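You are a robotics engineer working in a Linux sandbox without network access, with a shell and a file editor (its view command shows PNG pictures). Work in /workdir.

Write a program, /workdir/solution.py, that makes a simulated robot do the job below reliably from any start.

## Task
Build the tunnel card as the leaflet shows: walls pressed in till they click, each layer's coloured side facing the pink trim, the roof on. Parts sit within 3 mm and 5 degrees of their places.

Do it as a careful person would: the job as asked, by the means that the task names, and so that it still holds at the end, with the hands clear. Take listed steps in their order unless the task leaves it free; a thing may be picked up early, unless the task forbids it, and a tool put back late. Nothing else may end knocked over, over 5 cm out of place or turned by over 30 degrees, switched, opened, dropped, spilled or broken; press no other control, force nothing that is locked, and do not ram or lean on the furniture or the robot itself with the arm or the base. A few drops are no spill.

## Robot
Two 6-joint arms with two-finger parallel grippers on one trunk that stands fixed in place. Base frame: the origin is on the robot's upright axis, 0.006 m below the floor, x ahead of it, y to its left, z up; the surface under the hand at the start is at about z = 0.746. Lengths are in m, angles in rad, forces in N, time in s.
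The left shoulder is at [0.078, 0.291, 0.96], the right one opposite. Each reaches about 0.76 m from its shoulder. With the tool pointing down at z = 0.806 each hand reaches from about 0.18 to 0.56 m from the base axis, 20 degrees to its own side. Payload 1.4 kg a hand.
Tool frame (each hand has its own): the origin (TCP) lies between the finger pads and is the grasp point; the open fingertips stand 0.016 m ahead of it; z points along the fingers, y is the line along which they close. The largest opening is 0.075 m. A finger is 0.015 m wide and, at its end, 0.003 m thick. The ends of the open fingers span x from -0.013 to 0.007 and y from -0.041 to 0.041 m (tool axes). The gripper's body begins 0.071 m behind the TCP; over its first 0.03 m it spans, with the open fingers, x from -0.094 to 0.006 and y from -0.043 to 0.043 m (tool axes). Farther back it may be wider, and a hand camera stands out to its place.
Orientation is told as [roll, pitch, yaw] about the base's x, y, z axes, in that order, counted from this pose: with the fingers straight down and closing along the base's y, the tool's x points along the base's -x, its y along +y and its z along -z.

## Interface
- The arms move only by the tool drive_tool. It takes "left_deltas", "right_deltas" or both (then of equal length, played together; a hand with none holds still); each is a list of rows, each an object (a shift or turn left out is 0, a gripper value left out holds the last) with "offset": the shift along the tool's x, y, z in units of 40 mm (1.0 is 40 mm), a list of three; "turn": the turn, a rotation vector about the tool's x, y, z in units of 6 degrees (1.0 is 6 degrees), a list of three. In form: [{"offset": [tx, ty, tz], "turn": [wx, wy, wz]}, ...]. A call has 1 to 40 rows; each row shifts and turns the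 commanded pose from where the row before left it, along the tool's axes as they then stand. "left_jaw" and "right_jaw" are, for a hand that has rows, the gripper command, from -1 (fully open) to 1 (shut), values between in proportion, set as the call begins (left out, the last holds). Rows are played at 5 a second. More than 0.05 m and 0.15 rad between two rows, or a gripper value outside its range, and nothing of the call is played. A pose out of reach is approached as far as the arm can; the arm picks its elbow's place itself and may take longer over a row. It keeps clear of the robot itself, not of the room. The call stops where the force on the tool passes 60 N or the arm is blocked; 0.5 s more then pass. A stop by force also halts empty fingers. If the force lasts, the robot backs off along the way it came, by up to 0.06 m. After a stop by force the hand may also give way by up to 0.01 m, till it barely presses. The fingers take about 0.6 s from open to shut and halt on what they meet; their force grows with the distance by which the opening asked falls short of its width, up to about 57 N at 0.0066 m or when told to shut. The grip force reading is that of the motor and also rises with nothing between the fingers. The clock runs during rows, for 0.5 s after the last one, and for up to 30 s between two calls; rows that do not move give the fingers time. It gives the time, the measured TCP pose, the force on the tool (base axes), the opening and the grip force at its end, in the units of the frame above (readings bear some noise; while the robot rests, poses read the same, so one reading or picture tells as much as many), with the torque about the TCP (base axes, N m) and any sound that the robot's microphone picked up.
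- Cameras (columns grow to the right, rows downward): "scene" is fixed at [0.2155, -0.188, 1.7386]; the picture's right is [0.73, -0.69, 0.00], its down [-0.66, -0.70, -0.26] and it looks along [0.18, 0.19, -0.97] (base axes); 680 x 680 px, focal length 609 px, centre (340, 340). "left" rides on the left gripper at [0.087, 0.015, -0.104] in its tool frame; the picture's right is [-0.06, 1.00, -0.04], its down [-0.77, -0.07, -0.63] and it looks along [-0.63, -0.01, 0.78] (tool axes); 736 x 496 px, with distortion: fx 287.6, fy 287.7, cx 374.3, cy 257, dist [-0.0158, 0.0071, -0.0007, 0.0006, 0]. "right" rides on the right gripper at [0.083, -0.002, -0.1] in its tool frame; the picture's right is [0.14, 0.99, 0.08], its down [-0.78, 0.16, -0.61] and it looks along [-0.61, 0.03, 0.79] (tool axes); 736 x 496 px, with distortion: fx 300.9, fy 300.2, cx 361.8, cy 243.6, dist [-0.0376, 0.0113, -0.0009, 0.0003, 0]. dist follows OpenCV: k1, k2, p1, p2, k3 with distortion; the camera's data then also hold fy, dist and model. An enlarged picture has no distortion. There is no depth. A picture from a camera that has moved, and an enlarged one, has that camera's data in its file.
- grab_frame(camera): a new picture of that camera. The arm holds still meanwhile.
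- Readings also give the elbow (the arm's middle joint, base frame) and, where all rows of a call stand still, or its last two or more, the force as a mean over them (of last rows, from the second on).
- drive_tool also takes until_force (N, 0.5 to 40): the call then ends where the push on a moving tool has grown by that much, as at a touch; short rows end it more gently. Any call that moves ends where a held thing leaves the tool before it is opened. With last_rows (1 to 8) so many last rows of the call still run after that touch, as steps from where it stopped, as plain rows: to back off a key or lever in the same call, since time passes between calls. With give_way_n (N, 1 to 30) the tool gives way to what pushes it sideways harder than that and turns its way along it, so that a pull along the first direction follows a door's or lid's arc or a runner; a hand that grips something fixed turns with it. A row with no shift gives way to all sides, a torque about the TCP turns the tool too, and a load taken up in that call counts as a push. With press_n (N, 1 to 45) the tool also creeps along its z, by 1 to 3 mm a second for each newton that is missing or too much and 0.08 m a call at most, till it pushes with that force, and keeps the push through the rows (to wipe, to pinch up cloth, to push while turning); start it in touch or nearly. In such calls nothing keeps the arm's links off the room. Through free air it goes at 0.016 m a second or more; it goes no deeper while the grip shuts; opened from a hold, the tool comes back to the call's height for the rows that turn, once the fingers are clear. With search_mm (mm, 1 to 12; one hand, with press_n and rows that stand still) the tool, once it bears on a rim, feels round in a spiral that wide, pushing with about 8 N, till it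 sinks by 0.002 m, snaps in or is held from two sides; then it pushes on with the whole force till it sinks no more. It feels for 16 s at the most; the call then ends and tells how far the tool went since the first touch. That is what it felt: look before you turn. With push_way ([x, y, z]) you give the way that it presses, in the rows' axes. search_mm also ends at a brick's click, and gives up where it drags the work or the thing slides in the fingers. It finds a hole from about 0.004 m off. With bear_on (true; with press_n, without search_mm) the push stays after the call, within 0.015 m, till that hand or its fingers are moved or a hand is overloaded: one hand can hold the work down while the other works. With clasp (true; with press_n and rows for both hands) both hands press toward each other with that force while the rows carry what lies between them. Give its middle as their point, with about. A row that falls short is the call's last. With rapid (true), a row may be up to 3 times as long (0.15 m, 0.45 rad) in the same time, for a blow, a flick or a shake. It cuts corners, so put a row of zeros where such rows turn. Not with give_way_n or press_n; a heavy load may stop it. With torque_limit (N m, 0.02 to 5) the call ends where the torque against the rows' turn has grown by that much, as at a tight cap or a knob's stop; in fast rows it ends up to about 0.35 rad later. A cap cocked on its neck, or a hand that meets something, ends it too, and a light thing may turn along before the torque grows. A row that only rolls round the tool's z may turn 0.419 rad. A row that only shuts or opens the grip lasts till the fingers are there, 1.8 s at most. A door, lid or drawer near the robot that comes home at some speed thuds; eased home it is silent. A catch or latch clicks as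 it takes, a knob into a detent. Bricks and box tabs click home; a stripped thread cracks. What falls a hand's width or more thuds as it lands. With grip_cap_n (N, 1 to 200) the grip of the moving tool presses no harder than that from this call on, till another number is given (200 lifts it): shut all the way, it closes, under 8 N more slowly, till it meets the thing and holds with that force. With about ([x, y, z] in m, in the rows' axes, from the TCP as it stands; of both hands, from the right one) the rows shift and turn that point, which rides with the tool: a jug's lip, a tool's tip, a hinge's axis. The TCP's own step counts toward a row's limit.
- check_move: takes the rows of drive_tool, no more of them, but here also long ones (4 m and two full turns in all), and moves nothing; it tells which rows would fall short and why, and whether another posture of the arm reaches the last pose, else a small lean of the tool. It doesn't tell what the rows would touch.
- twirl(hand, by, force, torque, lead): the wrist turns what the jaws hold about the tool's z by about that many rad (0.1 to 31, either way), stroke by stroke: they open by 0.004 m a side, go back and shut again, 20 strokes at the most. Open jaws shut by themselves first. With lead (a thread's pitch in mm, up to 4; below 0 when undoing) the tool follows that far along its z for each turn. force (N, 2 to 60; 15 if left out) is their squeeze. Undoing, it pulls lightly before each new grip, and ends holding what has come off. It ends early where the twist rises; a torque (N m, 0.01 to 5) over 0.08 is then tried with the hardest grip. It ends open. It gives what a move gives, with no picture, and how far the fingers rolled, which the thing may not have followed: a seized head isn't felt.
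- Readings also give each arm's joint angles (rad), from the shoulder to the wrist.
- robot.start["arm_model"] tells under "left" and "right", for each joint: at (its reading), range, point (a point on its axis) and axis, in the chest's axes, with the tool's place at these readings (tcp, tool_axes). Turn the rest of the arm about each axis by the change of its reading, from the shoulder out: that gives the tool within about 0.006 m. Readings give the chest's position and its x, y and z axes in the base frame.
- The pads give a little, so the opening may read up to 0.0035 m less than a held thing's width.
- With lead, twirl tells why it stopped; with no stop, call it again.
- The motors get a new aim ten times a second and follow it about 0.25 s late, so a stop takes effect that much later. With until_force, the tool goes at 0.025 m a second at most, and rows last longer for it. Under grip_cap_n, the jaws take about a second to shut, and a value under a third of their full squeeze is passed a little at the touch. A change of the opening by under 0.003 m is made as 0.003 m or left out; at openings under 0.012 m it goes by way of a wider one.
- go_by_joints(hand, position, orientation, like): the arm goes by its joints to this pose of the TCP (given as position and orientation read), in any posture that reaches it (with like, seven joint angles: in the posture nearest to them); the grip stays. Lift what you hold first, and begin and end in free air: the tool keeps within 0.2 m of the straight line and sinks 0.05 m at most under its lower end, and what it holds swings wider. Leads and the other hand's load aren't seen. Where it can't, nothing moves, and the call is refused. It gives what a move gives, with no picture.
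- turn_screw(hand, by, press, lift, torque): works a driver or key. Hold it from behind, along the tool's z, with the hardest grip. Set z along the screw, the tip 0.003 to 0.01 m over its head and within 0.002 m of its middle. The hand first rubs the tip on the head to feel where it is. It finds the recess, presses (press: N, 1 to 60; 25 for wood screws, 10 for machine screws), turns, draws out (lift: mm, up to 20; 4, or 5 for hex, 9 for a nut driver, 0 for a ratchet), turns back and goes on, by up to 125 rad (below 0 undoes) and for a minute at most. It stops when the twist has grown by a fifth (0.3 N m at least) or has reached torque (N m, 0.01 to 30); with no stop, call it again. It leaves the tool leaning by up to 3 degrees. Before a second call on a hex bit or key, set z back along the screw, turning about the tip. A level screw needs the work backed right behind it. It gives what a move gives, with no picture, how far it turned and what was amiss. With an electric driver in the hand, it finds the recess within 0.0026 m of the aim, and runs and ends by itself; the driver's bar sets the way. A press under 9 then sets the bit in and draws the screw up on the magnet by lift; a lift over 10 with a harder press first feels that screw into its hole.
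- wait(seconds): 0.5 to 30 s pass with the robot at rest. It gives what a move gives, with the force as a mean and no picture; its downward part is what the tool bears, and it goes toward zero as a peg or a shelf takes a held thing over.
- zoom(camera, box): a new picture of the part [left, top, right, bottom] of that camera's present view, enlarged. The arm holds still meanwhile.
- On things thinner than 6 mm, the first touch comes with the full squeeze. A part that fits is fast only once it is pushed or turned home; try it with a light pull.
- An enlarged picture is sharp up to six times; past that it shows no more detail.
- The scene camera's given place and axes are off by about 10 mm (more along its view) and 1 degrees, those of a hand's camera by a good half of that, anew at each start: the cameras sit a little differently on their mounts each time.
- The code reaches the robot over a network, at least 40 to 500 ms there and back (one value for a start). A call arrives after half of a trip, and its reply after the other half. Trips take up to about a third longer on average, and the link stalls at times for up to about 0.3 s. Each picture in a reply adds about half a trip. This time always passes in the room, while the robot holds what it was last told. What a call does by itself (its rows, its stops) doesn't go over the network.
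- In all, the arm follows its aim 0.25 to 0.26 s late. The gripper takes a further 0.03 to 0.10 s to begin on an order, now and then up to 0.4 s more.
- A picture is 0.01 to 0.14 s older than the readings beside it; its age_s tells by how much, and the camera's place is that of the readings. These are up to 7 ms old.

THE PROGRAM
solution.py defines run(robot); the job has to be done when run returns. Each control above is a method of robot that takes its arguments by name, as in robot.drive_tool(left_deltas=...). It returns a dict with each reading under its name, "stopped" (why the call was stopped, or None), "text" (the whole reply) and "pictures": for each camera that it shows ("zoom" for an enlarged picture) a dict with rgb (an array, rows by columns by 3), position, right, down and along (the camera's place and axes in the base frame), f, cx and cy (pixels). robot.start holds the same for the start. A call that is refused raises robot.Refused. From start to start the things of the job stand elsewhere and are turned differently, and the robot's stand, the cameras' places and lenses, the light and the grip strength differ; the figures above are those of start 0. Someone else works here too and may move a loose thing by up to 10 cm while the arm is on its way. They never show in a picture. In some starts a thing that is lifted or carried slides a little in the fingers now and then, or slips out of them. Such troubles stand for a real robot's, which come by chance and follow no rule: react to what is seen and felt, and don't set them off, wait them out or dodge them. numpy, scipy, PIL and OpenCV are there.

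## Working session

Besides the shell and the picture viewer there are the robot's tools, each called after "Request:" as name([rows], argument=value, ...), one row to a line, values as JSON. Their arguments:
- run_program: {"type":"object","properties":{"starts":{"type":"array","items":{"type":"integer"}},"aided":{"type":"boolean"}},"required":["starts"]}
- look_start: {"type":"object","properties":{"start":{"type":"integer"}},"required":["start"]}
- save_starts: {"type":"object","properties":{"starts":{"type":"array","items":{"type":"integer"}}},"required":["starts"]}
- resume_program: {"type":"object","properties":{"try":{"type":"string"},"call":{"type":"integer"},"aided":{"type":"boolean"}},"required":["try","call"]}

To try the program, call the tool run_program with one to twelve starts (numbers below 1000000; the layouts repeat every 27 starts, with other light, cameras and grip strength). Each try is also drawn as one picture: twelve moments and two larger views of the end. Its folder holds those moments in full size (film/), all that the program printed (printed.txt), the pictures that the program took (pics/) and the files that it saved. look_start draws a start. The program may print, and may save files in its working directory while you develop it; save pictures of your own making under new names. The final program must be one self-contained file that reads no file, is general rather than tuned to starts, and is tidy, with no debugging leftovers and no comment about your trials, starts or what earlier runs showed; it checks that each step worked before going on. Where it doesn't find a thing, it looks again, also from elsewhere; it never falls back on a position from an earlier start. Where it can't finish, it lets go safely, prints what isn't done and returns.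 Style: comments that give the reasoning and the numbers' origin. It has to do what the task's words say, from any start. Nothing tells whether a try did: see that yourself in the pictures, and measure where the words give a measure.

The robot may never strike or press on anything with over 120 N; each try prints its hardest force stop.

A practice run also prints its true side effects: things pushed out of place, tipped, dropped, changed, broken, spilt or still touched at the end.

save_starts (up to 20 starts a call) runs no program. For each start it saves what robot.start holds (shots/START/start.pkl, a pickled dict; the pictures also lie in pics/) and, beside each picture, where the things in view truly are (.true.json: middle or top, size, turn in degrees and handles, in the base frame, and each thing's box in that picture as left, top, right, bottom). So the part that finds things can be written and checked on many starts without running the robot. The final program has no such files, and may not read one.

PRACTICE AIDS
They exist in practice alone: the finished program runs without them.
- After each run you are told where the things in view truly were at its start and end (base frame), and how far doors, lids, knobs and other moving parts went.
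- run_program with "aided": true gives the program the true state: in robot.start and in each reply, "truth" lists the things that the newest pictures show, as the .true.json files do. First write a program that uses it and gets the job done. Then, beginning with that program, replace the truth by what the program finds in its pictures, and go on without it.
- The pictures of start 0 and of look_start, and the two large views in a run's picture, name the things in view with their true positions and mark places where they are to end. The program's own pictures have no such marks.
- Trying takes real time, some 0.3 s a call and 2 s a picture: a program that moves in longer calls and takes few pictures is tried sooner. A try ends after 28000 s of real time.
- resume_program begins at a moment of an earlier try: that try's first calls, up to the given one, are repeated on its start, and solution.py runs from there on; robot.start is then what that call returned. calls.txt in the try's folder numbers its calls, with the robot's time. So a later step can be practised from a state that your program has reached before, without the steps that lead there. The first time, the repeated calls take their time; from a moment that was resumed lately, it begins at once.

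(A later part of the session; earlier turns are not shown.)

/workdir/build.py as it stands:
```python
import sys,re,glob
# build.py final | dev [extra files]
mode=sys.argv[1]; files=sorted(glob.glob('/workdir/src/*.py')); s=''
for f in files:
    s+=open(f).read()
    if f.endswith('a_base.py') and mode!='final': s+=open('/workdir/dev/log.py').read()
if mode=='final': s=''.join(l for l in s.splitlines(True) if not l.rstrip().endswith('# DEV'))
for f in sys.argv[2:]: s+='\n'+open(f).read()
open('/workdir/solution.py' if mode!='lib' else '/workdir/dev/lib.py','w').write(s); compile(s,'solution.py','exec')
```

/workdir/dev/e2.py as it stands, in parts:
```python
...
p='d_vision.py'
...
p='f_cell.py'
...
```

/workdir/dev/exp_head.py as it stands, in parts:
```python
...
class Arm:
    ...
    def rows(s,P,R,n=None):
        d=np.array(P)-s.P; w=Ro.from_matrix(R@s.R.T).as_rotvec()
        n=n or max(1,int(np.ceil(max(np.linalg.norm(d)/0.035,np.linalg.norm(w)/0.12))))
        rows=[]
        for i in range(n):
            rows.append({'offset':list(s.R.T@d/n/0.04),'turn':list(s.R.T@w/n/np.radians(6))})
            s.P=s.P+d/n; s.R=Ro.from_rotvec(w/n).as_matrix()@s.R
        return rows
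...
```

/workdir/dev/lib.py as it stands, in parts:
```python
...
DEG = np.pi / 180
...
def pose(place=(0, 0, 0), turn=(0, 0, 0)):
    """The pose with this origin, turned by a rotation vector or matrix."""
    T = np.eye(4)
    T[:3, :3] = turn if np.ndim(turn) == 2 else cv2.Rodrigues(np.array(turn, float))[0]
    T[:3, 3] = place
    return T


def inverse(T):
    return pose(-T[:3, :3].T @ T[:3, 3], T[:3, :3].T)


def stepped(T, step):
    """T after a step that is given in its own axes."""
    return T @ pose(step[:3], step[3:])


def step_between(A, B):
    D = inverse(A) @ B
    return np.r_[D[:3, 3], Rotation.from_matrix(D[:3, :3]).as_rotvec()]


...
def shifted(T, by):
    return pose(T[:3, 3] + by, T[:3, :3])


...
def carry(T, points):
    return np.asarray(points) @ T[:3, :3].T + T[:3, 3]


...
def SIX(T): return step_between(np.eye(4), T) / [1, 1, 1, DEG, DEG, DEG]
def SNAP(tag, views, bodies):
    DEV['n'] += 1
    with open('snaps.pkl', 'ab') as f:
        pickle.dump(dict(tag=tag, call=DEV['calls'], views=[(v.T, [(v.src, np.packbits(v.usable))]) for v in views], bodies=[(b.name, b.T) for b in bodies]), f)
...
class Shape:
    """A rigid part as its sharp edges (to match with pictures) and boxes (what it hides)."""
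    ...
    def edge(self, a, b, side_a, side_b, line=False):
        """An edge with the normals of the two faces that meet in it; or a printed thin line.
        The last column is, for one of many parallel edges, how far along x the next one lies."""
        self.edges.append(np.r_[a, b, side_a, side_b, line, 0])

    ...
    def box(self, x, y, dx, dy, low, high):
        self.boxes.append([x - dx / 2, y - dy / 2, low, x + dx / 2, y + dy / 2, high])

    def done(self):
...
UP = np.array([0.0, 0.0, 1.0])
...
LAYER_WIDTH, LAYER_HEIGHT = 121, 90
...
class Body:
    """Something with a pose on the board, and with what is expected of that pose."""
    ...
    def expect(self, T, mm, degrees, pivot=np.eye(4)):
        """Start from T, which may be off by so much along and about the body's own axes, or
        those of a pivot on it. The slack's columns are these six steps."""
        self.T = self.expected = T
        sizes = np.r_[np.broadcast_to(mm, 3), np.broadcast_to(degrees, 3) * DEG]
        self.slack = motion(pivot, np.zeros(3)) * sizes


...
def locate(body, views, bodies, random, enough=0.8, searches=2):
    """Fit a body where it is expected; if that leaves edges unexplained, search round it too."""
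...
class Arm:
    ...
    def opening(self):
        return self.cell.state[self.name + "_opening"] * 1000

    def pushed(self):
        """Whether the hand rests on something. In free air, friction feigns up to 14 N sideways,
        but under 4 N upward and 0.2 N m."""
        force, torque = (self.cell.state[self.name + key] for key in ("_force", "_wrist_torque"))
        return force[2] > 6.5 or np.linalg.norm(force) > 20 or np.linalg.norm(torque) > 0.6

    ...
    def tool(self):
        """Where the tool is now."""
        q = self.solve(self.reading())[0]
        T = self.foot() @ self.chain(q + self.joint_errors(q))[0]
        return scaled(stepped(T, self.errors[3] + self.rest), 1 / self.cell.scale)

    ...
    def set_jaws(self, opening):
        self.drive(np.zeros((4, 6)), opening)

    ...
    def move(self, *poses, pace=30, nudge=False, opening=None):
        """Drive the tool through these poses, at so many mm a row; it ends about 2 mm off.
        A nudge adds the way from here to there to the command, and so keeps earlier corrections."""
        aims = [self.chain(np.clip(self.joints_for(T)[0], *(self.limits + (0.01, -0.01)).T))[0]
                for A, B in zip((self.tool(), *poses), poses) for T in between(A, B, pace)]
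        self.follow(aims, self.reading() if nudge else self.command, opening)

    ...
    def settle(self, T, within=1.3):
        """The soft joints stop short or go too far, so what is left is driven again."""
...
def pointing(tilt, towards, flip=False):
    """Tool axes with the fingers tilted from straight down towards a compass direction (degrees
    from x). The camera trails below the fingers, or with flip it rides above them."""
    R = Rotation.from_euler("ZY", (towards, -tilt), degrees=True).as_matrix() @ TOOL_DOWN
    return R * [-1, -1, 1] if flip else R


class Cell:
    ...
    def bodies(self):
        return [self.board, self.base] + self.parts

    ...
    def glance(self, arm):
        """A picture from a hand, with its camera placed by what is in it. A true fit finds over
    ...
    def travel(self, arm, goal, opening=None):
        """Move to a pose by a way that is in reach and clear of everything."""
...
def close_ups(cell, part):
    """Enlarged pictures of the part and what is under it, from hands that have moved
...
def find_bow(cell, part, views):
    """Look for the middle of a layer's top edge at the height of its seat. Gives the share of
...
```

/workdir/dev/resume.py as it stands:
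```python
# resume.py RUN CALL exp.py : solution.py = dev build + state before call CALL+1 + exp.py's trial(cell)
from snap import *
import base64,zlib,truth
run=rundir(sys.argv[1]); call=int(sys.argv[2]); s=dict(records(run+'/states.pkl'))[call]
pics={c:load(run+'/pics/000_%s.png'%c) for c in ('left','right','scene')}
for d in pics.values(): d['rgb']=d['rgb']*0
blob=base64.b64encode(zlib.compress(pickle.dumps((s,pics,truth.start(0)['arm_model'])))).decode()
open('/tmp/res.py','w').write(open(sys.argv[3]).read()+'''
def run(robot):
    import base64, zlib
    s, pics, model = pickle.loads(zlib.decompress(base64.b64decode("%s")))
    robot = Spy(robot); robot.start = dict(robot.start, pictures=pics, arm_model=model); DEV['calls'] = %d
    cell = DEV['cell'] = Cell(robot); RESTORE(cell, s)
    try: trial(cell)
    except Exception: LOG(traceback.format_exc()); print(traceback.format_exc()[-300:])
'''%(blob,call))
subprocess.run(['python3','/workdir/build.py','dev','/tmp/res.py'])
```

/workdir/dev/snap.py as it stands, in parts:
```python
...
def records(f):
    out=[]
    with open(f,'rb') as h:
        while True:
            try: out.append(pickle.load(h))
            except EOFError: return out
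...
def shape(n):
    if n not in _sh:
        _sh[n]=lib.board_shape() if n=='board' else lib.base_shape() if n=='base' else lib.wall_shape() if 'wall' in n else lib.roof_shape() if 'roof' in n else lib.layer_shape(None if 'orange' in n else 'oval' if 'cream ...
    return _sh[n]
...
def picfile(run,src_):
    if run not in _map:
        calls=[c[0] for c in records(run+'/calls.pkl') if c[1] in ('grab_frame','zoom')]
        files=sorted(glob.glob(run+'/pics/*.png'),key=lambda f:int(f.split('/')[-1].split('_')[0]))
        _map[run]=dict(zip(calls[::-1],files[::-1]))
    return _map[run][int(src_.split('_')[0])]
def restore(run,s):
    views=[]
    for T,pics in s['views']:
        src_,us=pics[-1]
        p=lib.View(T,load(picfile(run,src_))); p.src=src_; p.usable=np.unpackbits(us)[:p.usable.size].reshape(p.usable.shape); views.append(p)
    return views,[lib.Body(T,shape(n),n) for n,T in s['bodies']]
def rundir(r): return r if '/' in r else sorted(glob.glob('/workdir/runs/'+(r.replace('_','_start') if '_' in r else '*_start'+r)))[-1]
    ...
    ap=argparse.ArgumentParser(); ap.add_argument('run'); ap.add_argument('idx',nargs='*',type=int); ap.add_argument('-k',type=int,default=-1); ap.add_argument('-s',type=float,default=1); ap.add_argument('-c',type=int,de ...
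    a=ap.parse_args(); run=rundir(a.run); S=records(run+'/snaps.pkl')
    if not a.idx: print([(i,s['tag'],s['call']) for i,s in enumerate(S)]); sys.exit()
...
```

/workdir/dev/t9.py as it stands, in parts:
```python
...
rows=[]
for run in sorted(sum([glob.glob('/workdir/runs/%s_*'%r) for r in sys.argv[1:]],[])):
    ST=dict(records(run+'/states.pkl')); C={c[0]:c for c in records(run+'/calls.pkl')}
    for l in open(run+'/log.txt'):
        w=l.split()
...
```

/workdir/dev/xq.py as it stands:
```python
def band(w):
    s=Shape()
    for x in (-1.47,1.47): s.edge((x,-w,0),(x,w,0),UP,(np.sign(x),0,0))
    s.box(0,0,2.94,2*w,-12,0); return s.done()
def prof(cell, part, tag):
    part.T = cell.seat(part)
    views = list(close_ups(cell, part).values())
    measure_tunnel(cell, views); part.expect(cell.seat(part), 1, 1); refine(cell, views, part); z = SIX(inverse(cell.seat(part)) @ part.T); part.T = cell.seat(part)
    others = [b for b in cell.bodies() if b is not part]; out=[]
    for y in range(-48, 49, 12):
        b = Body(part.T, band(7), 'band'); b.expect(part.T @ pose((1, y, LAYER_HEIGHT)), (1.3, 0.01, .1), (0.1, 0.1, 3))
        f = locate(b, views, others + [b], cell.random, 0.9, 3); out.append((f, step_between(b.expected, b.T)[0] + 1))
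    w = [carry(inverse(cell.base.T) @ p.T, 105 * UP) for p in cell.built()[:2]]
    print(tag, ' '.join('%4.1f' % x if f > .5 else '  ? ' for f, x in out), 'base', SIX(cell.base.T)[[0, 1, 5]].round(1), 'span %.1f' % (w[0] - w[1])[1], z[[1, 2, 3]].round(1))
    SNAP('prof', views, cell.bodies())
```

View /workdir/m.png

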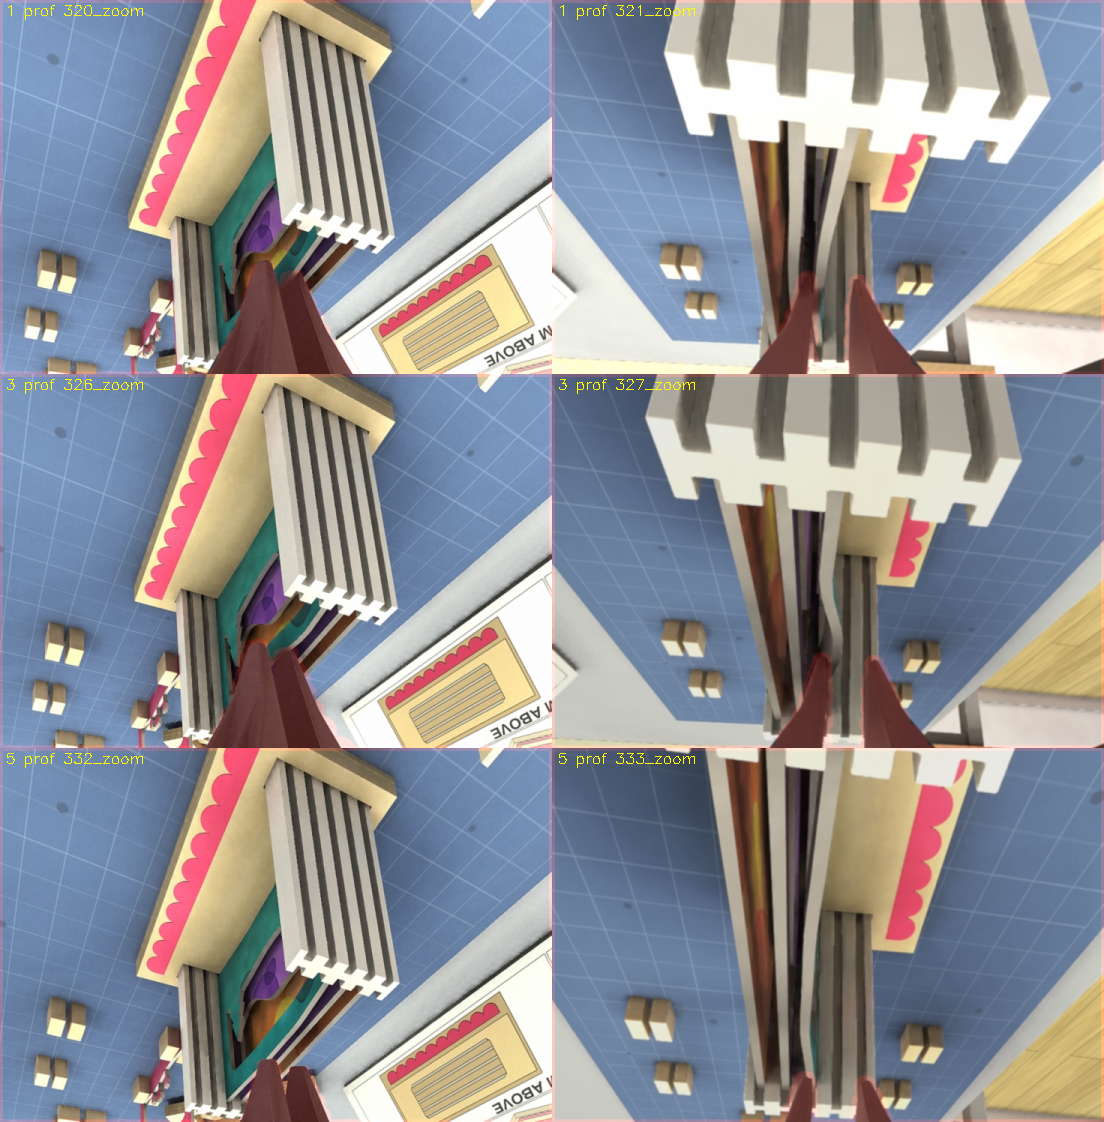

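```bash
cd /workdir/dev && cat xq.py > x1.py; cat >> x1.py <<'E'
def trial(cell):
    part = next(p for p in cell.parts if not p.placed); arm = part.arm
    def at(x, y, z, tilt=20):
        tip = pose(turn=pointing(tilt, -90 * arm.side)) @ pose((-5.3, 0, -16.3))
        return seat @ shifted(tip, (x, -y * arm.side, LAYER_HEIGHT + z))
    arm.set_jaws(8)
    seat = cell.seat(part)
    print([SIX(inverse(cell.base.T @ p.place) @ p.T).round(1) for p in cell.parts[:2]])
    cell.travel(arm, at(0.3, 43, 20)); arm.move(at(.3, 43, 7), pace=6); cell.glance(arm); arm.settle(at(.3, 43, 3), .7)
    for z in (1.5, 0, -1.5, -3.5, -6):
        arm.move(at(.3, 43, z), nudge=True)
        if arm.pushed(): return print('landed')
    arm.settle(at(1.2, 43, -7), .7)
    arm.set_jaws(0)
    for z in (0, 4, 12, 40, 75, 105):
        arm.move(at(1.2, 43, z - 7), pace=3, nudge=True)
        part.T = shifted(seat, z * UP)
        print(z, cell.state[arm.name + '_force'], arm.opening(), (arm.tool() - at(1.2, 43, z - 7))[:3, 3].round(1))
        SNAP('z%d' % z, list(close_ups(cell, part).values()), cell.bodies())
E
python3 resume.py 047_78 306 x1.py
```

```text
(no output)
```

Request:
resume_program(try="runs/047_start78", call=306, aided=true)

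```text
start 78: the program ran to its end; ended at 465 s after 34 calls; force stops 0; side effects: tunnel tree is still touched; picture: runs/054_start78/film.png
truly, at the start (base frame, m): orange sky layer middle [0.414, -0.203, 0.8], turned -93.0 degrees; purple hill layer middle [0.602, 0.166, 0.792], turned -93.0 degrees; teal tree layer middle [0.428, 0.174, 0.795], turned -93.0 degrees; pink tulip layer middle [0.5, -0.207, 0.799], turned -93.0 degrees; cream window layer middle [0.511, 0.17, 0.801], turned -93.0 degrees; tunnel card roof middle [0.596, -0.242, 0.769], turned -139.0 degrees; white grooved wall middle [0.538, 0.292, 0.807], turned 87.0 degrees; white grooved wall middle [0.462, -0.301, 0.807], turned -87.0 degrees; tunnel card base middle [0.506, -0.019, 0.761], turned -93.0 degrees; blue project board middle [0.504, -0.018, 0.76], turned -93.0 degrees
truly, at the end (base frame, m): orange sky layer middle [0.498, -0.023, 0.812], turned -91.0 degrees; purple hill layer middle [0.489, -0.023, 0.804], turned -92.0 degrees; teal tree layer middle [0.477, -0.023, 0.893], turned -90.0 degrees; pink tulip layer middle [0.487, -0.205, 0.799], turned -90.0 degrees; cream window layer middle [0.478, 0.172, 0.801], turned -90.0 degrees; tunnel card roof middle [0.584, -0.235, 0.769], turned -136.0 degrees; white grooved wall middle [0.481, 0.039, 0.811], turned 88.0 degrees; white grooved wall middle [0.477, -0.086, 0.811], turned -92.0 degrees; tunnel card base middle [0.471, -0.023, 0.761], turned -92.0 degrees; blue project board middle [0.481, -0.017, 0.76], turned -90.0 degrees; tunnel card leaflet middle [0.775, 0.02, 0.88], turned -92.0 degrees
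[array([ 0.1, -0.2,  0. ,  0. ,  0. , -0.5]), array([ 0.1, -0.2,  0.1,  0. , -0.1, -0.3])]
0 [-6.6, -3.8, 1.5] 1.9 [-0.1 -0.9  0.4]
4 [-8.0, -6.4, -2.0] 1.9 [ 1.5  0.4 -1.1]
12 [-6.8, -5.6, -3.0] 1.9 [ 0.2 -1.7 -1.6]
40 [4.2, 0.0, -7.0] 1.9 [-1.5 -5.8 -7.3]
75 [0.1, -0.1, -0.7] 1.9 [-13.5  -5.1  -2.4]
105 [1.5, 2.7, -3.1] 1.9 [ -9.1  -8.3 -14.4]
```

```bash
cd /workdir/dev && python3 snap.py 054_78 0 1 2 3 4 5 -raw -s 0.55 -c 4
```

```text
(no output)
```

View /workdir/m.png

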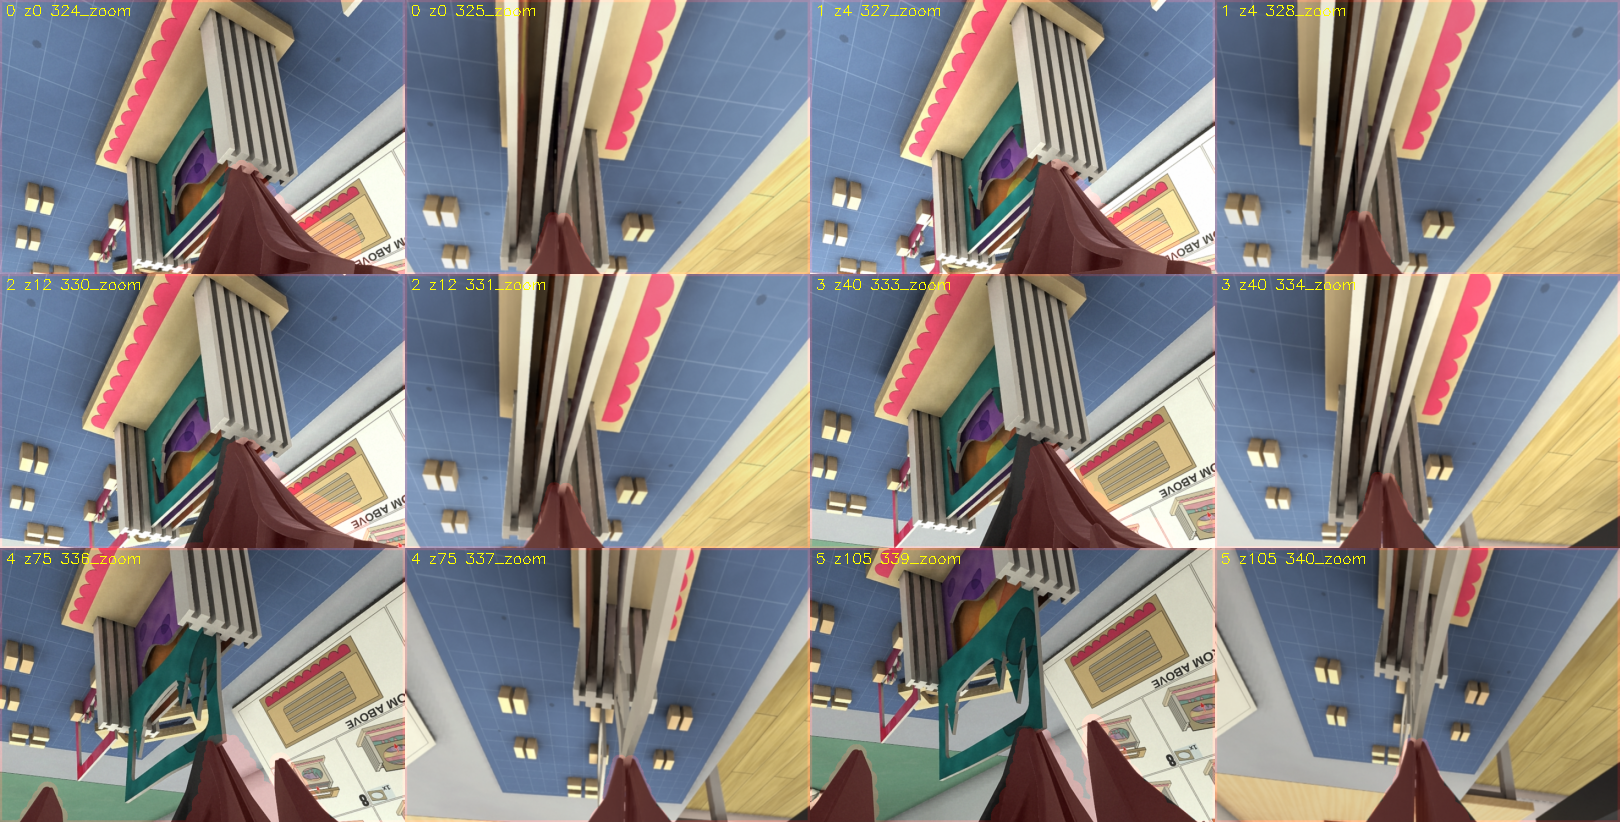

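```bash
cd /workdir/dev && python3 - <<'E'
from snap import *
run=rundir('054_78'); ims=[]
for s in ('337_zoom','340_zoom'):
    im=cv2.imread(picfile(run,s)); ims.append(cv2.resize(im[:int(im.shape[0]*.85),int(im.shape[1]*.36):int(im.shape[1]*.7)],(560,940),interpolation=cv2.INTER_CUBIC))
cv2.imwrite('/workdir/m.png',np.hstack(ims))
E
```

```text
(no output)
```

View /workdir/m.png

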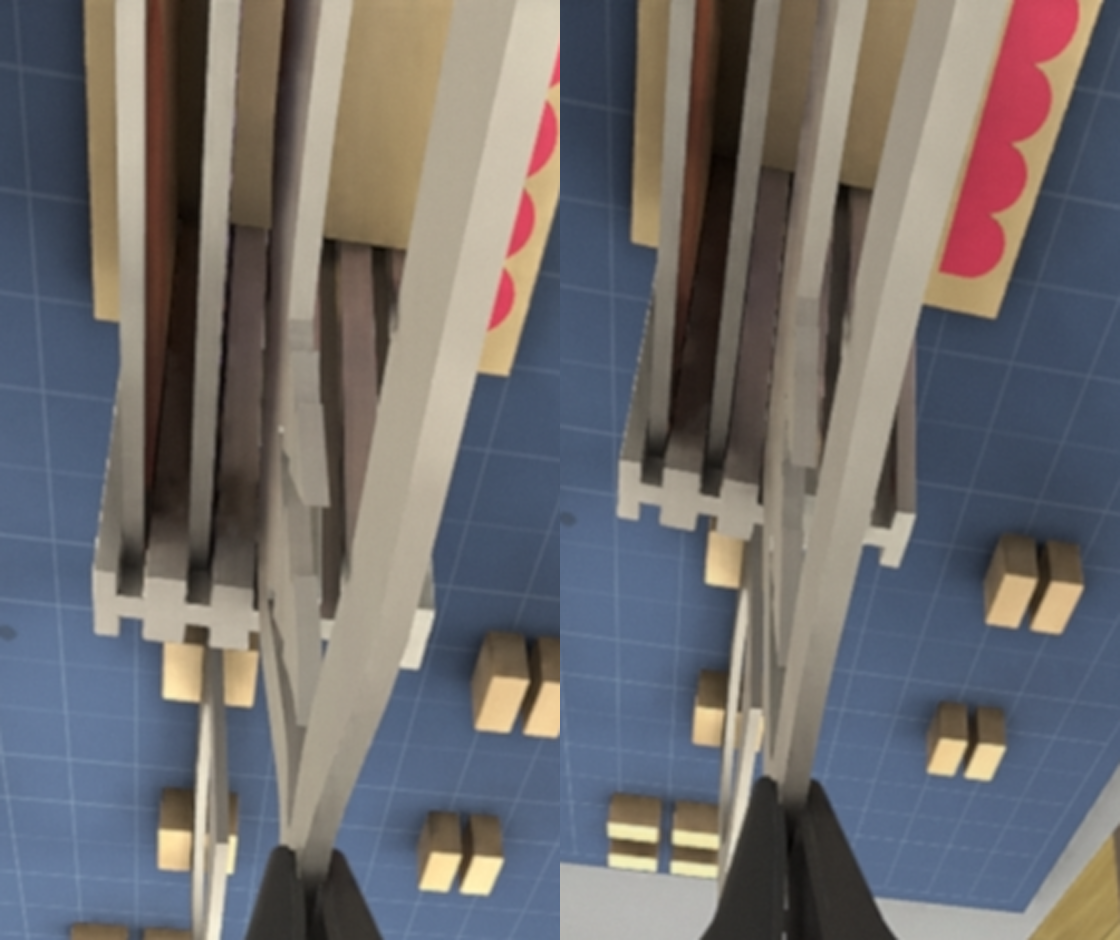

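```bash
cd /workdir/dev && cat > t14.py <<'E'
from snap import *
from lib import *
import lib,re
lib.LOG=lambda *a:None
rnd=np.random.default_rng(0); rows=[]
num=lambda s:[float(x) for x in re.findall(r'-?\d+\.\d*(?:e-?\d+)?',s)]
for run in sorted(sum([glob.glob('/workdir/runs/%s_*'%r) for r in sys.argv[1:]],[])):
  L=open(run+'/log.txt').read().split('\n'); seq=[]
  for s in records(run+'/snaps.pkl'):
    if s['tag']!='placed teal layer': continue
    B=dict(s['bodies']); name=s['tag'][7:]; h=B[name][2,3]-12
    if h>8: seq.append('s%d'%h); continue
    views,bodies=restore(run,s); part=[b for b in bodies if b.name==name][0]
    base=B['base']; T=base@pose((10,0,12))
    l,r=(carry(inverse(base)@B[w+' wall'],105*UP) for w in('left','right')); x,y=(l+r)[:2]/2-(10,0); seat=stepped(T,(x,y,0,0,0,(r[0]-l[0])/126))
    c=type('C',(),dict(bodies=lambda s:bodies,seat=lambda s,p:seat,random=rnd))()
    f,bow=find_bow(c,part,views)
    i=[k for k,t in enumerate(L) if 'plan teal' in t][0]; j=[k for k,t in enumerate(L) if 'IN teal' in t][0]
    pk=np.array([num(t.split('peck')[1])[:10] for t in L[i:j] if 'peck' in t]); w=[t for t in L[i:j] if 'watch' in t]
    wy=[SIX(inverse(base)@B[n+' wall']) for n in('left','right')]
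    rows.append((bow,'%s bow %4.1f %s tries %s Fz %4.1f skid %4.1f %4.1f fit %.2f %.2f at %s span %.1f yaw %4.1f %4.1f %s %s'%(run[-11:].replace('start',''),bow,L[i].split()[6][0],L[j].split()[-1],pk[:,9].max(),pk[pk[:,3]<.5,1].min(),pk[pk[:,3]<.5,1].max(),num(w[1])[0],num(w[-1])[0],' '.join('%4.1f'%v for v in num(w[-1])[1:7]),l[1]-r[1],(wy[0][5]+90)%180-90,(wy[1][5]+90)%180-90,L[i][L[i].index('('):],seq))); break
for r in sorted(rows): print(r[1])
E
OMP_NUM_THREADS=1 python3 t14.py 028 039 047
```

```text
039_40 bow -0.4 r tries 0 Fz  2.1 skid -0.7  0.3 fit 0.93 0.92 at -0.0  0.3 -6.1  0.2 -0.3  0.1 span 126.0 yaw -0.4 -0.2 (0 0 81|t14 to90) skew [0. 0. 0.] []
039_25 bow -0.4 r tries 0 Fz  1.7 skid -0.6  0.9 fit 0.92 0.83 at  0.5  0.6 -6.0  0.3 -0.5 -0.2 span 125.9 yaw -0.2 -0.2 (0 0 81|t38 to90) skew [0. 0. 0.] []
047_70 bow -0.3 r tries 1 Fz  4.6 skid -1.4  2.2 fit 0.91 0.79 at -0.7  0.1 -7.2 -0.2 -0.3 -0.1 span 126.0 yaw -0.1 -0.1 (0 0 81|t50 to90) []
039_46 bow -0.2 r tries 1 Fz  4.6 skid -0.8  3.6 fit 0.89 0.90 at -0.2 -0.5 -8.8 -0.2 -0.3  0.1 span 126.0 yaw  0.2 -0.2 (0 0 81|t30 to90) skew [0. 0. 0.] ['s31']
028_20 bow -0.1 r tries 0 Fz  2.8 skid -0.3  0.6 fit 0.93 0.88 at  0.5  1.6 -5.9  0.8 -1.2  0.1 span 126.1 yaw  0.5 -0.4 (0 0 81|t54 to90) skew [0. 0. 0.] ['s56']
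047_66 bow  0.3 r tries 0 Fz  1.6 skid -0.6  0.8 fit 0.90 0.90 at  0.2 -0.5 -7.3  0.1 -0.5  0.1 span 126.0 yaw  0.0 -0.0 (0 0 81|t42 to90) []
047_54 bow  0.6 r tries 1 Fz  2.0 skid -1.4  2.5 fit 0.95 0.91 at -0.0 -0.3 -9.0 -0.0 -0.8 -0.1 span 125.9 yaw  0.1 -0.0 (0 0 81|t42 to90) ['s51']
047_72 bow  0.8 l tries 0 Fz  2.6 skid -0.8  0.5 fit 0.91 0.92 at  0.6 -0.4 -6.0 -0.1 -0.3 -0.1 span 126.1 yaw  0.0 -0.1 (0 0 81|t34 to-90) []
039_39 bow  0.8 r tries 0 Fz  3.4 skid -1.4  3.5 fit 0.94 0.77 at  0.1  0.5 -3.5  0.4 -0.4  0.4 span 126.1 yaw  0.1 -0.0 (0 0 81|t46 to90) skew [0. 0. 0.] ['s58']
047_62 bow  0.9 r tries 0 Fz  1.8 skid -0.7  0.3 fit 0.89 0.91 at  0.4 -0.0 -6.0 -0.0 -0.1 -0.3 span 126.0 yaw -0.2 -0.1 (0 0 81|t42 to90) []
047_65 bow  1.0 l tries 0 Fz  4.8 skid -0.4  0.7 fit 0.94 0.94 at  0.5 -0.4 -2.9 -0.0  0.2  0.2 span 126.1 yaw -0.1 -0.1 (0 0 81|t26 to-90) ['s33']
039_22 bow  1.1 r tries 0 Fz  5.9 skid -1.7  2.9 fit 0.90 0.91 at  0.3 -1.0 -4.6 -0.2 -0.3 -0.1 span 126.0 yaw  0.2 -0.3 (0 0 81|t30 to90) skew [0. 0. 0.] ['s16']
039_37 bow  1.2 r tries 0 Fz  1.6 skid -1.2  0.2 fit 0.91 0.90 at -0.5 -0.4 -6.0 -0.0 -0.7 -0.0 span 126.1 yaw -0.3 -0.1 (0 0 81|t30 to90) skew [0. 0. 0.] []
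047_80 bow  1.3 l tries 1 Fz  3.8 skid -1.1  2.5 fit 0.89 0.83 at -0.0  0.4 -5.9 -0.2 -0.4  0.4 span 126.1 yaw  0.1  0.1 (0 0 81|t42 to-90) []
047_68 bow  1.6 r tries 1 Fz  3.5 skid -1.8  2.5 fit 0.84 0.79 at -0.4 -0.2 -7.1 -0.1 -0.4 -0.0 span 126.1 yaw  0.1 -0.1 (0 0 81|t42 to90) []
047_76 bow  1.6 r tries 1 Fz  3.2 skid -2.8 -0.0 fit 0.93 0.90 at -0.0  0.2 -7.1  0.0 -0.2  0.0 span 126.2 yaw  0.0 -0.5 (0 0 81|t26 to90) []
039_42 bow  1.8 r tries 0 Fz  1.8 skid -1.1  0.6 fit 0.95 0.92 at  0.0  0.1 -6.8  0.1 -0.3 -0.0 span 126.2 yaw  0.4 -0.1 (0 0 81|t30 to90) skew [0. 0. 0.] []
047_78 bow  2.0 r tries 0 Fz  3.4 skid -1.4  3.0 fit 0.96 0.96 at  0.0 -0.1 -2.8  0.1 -0.5  0.6 span 126.2 yaw -0.6 -0.1 (0 0 81|t50 to90) []
039_41 bow  2.1 r tries 0 Fz  2.1 skid -0.5  0.5 fit 0.94 0.94 at  0.4 -0.6 -6.8  0.1 -0.1 -0.0 span 126.1 yaw  0.2  0.0 (0 0 81|t54 to90) skew [0. 0. 0.] ['s52']
039_26 bow  2.6 l tries 0 Fz  2.6 skid -2.0  0.9 fit 0.90 0.76 at -0.8 -0.5 -7.1 -0.1 -1.0 -0.2 span 126.0 yaw  0.1 -0.0 (0 0 81|t38 to-90) skew [0. 0. 0.] []
039_23 bow  3.2 l tries 0 Fz  4.2 skid  0.1  1.7 fit 0.89 0.67 at  0.1 -1.3 -4.0 -1.1 -1.0 -0.0 span 126.2 yaw  0.0 -0.1 (0 0 81|t22 to-90) skew [0. 0. 0.] ['s83', 's89']
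047_74 bow  3.5 r tries 0 Fz  2.6 skid -0.1  1.0 fit 0.93 0.83 at -0.1  0.1 -5.5  0.1  0.1 -0.0 span 126.0 yaw -0.2 -0.2 (0 0 81|t50 to90) []
```

```bash
cd /workdir/dev && cat fin.py; python3 fin.py 039 | grep -E '^t(23|26|41|42)' | cut -c1-120; cat > t15.py <<'E'
from snap import *
for run in sorted(glob.glob('/workdir/runs/04[1-9]_*')+glob.glob('/workdir/runs/05*')):
    try: C={c[0]:c for c in records(run+'/calls.pkl')}
    except: continue
    for l in open(run+'/log.txt'):
        if 'BOW teal' in l:
            n=int(l.split()[0]); bow=float(l.split()[5])
            if bow<1.4: continue
            for m in range(n,n-8,-1):
                t=C[m][3].get('truth',[]); t=t['things'] if isinstance(t,dict) else t
                g=lambda w:[x for x in t if w in x['name']]
                if g('teal') and g('card base') and g('purple'):
                    b=g('card base')[0]; a=np.radians(b['yaw']+90); u=np.array([np.cos(a),np.sin(a),0])*1000
                    print(run[-11:],n,'bow %.1f'%bow,'teal-base %.1f'%(u@(np.array(g('teal')[0]['centre'])-b['centre'])-7.9),'teal-purple %.1f'%(u@(np.array(g('teal')[0]['centre'])-g('purple')[0]['centre'])+9.7),g('teal')[0]['yaw']-b['yaw'],g('teal')[0]['tilt']); break
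E
python3 t15.py
```

```text
# fin.py RUN : final truth of each part in the base's axes
from snap import *
for run in sorted(glob.glob('/workdir/runs/%s*'%sys.argv[1].replace('_','_start'))):
    last={}
    for n,name,k,o in records(run+'/calls.pkl'):
        t=o.get('truth',[]); t=t['things'] if isinstance(t,dict) else t
        for x in t: last[x['name']]=x
    sc=records(run+'/states.pkl')[-1][1]['scale']
    b=last['tunnel card base']; a=np.radians(b['yaw']+90); a=(a+np.pi/2)%np.pi-np.pi/2; R=np.array([[np.cos(a),np.sin(a)],[-np.sin(a),np.cos(a)]])
    out=[]
    for i,w in enumerate(('orange','purple','teal','pink','cream','roof')):
        x=[v for k,v in last.items() if w in k][0]; d=(np.array(x['centre'])-b['centre'])*1000
        p=R@d[:2]-[(8+9.8*(2-i)*(i<5))*sc,0]
        out.append('%s %.1f %.1f %.0f %d/%d'%(w[:3],*p,d[2],(x['yaw']-b['yaw']+90)%180-90,x['tilt']))
    print(run[-3:],' | '.join(out))
t23 ora -0.4 0.6 49 0/0 | pur -0.0 1.1 42 -1/0 | tea 2.4 0.5 44 -2/1 | pin 3.3 -180.3 36 0/0 | cre 8.8 184.4 38 0/0 | ro
t26 ora -0.9 -0.1 48 0/0 | pur -0.6 1.0 41 0/0 | tea 0.5 0.0 43 0/0 | pin -0.3 0.2 46 0/0 | cre -0.1 0.3 48 0/0 | roo 0.
t41 ora -0.5 0.0 49 0/0 | pur -0.1 0.0 42 0/0 | tea 1.3 0.0 44 -1/0 | pin 3.7 -181.0 36 0/0 | cre 6.1 182.0 38 0/2 | roo
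t42 ora 0.5 0.3 47 0/0 | pur 0.6 0.2 40 -1/0 | tea 2.6 -0.1 42 -1/0 | pin -0.3 0.2 46 0/0 | cre 0.7 0.1 48 -1/0 | roo 0.
045_start26 205 bow 2.7 teal-base 1.2 teal-purple 2.5 -1.0 1
045_start26 217 bow 3.3 teal-base 1.2 teal-purple 2.5 -1.0 1
047_start68 285 bow 1.6 teal-base 0.1 teal-purple -0.3 -1.0 0
047_start68 299 bow 1.6 teal-base 0.1 teal-purple -0.3 -1.0 0
047_start74 266 bow 3.5 teal-base 2.1 teal-purple 1.7 -1.0 1
047_start76 276 bow 1.5 teal-base -0.9 teal-purple -0.3 0.0 0
047_start76 295 bow 2.0 teal-base -0.8 teal-purple -0.3 0.0 0
047_start78 267 bow 2.3 teal-base 1.1 teal-purple 0.7 -1.0 0
047_start78 288 bow 3.2 teal-base 0.1 teal-purple 0.7 -1.0 0
047_start78 306 bow 3.5 teal-base 0.1 teal-purple -0.3 0.0 0
047_start78 321 bow 3.5 teal-base 0.1 teal-purple -0.3 0.0 0
048_start78 330 bow 3.2 teal-base 1.2 teal-purple 0.6 -1.0 0
052_start78 323 bow 2.2 teal-base 0.1 teal-purple 0.7 0.0 0
052_start78 341 bow 2.8 teal-base -0.8 teal-purple -0.3 -1.0 0
052_start78 359 bow 2.7 teal-base -0.8 teal-purple -0.3 -1.0 0
```

```bash
cd /workdir/dev && cat > t16.py <<'E'
from snap import *
from lib import *
import lib,re
lib.LOG=lambda *a:None
rnd=np.random.default_rng(0); rows=[]
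def foot():
    s=Shape(); s.edge((-1.47,-18,0),(-1.47,18,0),UP,(-1,0,0)); s.box(0,0,2.94,36,0,12); return s.done()
for run in sorted(sum([glob.glob('/workdir/runs/%s*'%r) for r in sys.argv[1:]],[])):
  C={c[0]:c for c in records(run+'/calls.pkl')}; k=0; last=9
  for s in records(run+'/snaps.pkl'):
    if s['tag']!='placed teal layer': continue
    B=dict(s['bodies']); name=s['tag'][7:]; h=B[name][2,3]-12
    if h>8: continue
    views,bodies=restore(run,s); part=[b for b in bodies if b.name==name][0]
    base=B['base']; T=base@pose((10,0,12))
    c=type('C',(),dict(bodies=lambda s:bodies,seat=lambda s,p:T,random=rnd))()
    f,bow=find_bow(c,part,views)
    if abs(bow-last)<.25: continue
    last=bow
    ft=Body(T,foot()); ft.expect(T@pose((1,0,0)),(1.2,.01,.01),(.01,.01,1.5)); ff=locate(ft,views,[b for b in bodies if b is not part]+[ft],rnd,.85,3); st=step_between(T,ft.T)
    tr=''
    for m in range(s['call'],s['call']-8,-1):
        t=C[m][3].get('truth',[]); t=t['things'] if isinstance(t,dict) else t
        g_=lambda w:[x for x in t if w in x['name']]
        if g_('teal') and g_('card base') and g_('purple'):
            b=g_('card base')[0]; a=np.radians(b['yaw']+90); u=np.array([np.cos(a),np.sin(a),0])*1000
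            tr='truth %4.1f %4.1f %d'%(u@(np.array(g_('teal')[0]['centre'])-b['centre'])-7.8,u@(np.array(g_('teal')[0]['centre'])-g_('purple')[0]['centre'])+9.6,g_('teal')[0]['yaw']-b['yaw']); break
    rows.append((st[0],'%s@%d foot %4.1f %4.1f (%.2f) top %4.1f %s'%(run[-11:].replace('start',''),s['call'],st[0],st[5]/DEG,ff,bow,tr)))
for r in sorted(rows): print(r[1])
E
OMP_NUM_THREADS=1 python3 t16.py 039 045 047
```

```text
047_66@213 foot  0.4 -0.1 (0.69) top  0.3 truth -0.7 -0.4 0
039_40@182 foot  0.8  0.1 (0.69) top -0.3 truth -0.8 -0.4 1
039_46@218 foot  0.8 -0.1 (0.69) top -0.2 truth  0.2  0.4 0
039_22@258 foot  0.9 -0.2 (0.69) top  1.2 truth  1.2  0.6 0
047_78@336 foot  0.9  0.0 (0.00) top  6.7 truth  3.2  2.6 -2
047_70@252 foot  1.0 -0.1 (0.69) top -0.2 truth  0.2 -0.4 0
039_25@217 foot  1.0  0.1 (0.69) top -0.4 truth  0.2  0.6 0
047_65@212 foot  1.0 -0.4 (0.67) top  1.0 truth  1.2  0.6 0
047_54@237 foot  1.1 -0.3 (0.69) top  0.6 truth  0.2  0.6 0
047_72@279 foot  1.3 -0.1 (0.69) top  0.7 truth -0.7  0.4 0
047_80@228 foot  1.3 -0.2 (0.72) top  1.4 truth  0.3  1.6 0
047_76@313 foot  1.4  0.0 (0.55) top  1.3 truth -0.7 -0.4 0
047_76@276 foot  1.5  0.1 (0.67) top  1.6 truth -0.8 -0.4 0
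039_39@214 foot  1.5 -0.2 (0.69) top  0.7 truth  0.2  0.5 0
047_62@199 foot  1.5 -0.1 (0.69) top  0.8 truth  1.2  0.6 0
039_37@199 foot  1.5 -0.2 (0.69) top  1.2 truth  0.2  0.6 0
047_68@285 foot  1.7 -0.4 (0.69) top  1.6 truth  0.2 -0.4 -1
039_42@195 foot  1.8 -0.4 (0.72) top  1.8 truth  1.3  1.5 -1
039_41@282 foot  1.8 -0.5 (0.81) top  1.6 truth  1.2  1.6 -1
045_26@237 foot  1.8  0.3 (0.69) top  0.9 truth  0.3  0.5 0
047_78@267 foot  2.0 -0.4 (0.71) top  2.0 truth  1.2  0.6 -1
047_74@285 foot  2.0 -0.2 (0.69) top  0.9 truth  0.2 -0.4 0
047_76@295 foot  2.2  0.2 (0.58) top  1.9 truth -0.7 -0.4 0
039_26@237 foot  2.2 -0.0 (0.69) top  1.9 truth  0.3  1.4 0
039_41@236 foot  2.3 -0.3 (0.72) top  2.1 truth  1.2  0.6 -1
039_41@380 foot  2.3 -0.3 (0.69) top  2.4 truth  1.2  1.6 -1
039_41@301 foot  2.6 -0.2 (0.69) top  2.6 truth  1.2  1.6 -1
039_26@205 foot  3.1 -0.3 (0.69) top  2.7 truth  1.3  2.4 -1
045_26@205 foot  3.1 -0.2 (0.69) top  2.7 truth  1.3  2.4 -1
039_41@367 foot  3.1 -0.4 (0.69) top  3.4 truth  1.2  1.6 -1
047_78@288 foot  3.5 -0.5 (0.72) top  3.3 truth  0.2  0.6 -1
045_26@217 foot  3.6 -0.1 (0.69) top  3.4 truth  1.3  2.4 -1
039_23@256 foot  3.6 -0.4 (0.69) top  3.3 truth  1.2  1.6 -1
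047_74@266 foot  3.8 -0.4 (0.69) top  3.5 truth  2.2  1.6 -1
047_78@306 foot  3.9 -0.5 (0.72) top  3.6 truth  0.2 -0.4 0
039_23@289 foot  4.4 -0.8 (0.72) top  4.2 truth  2.2  2.6 -2
```

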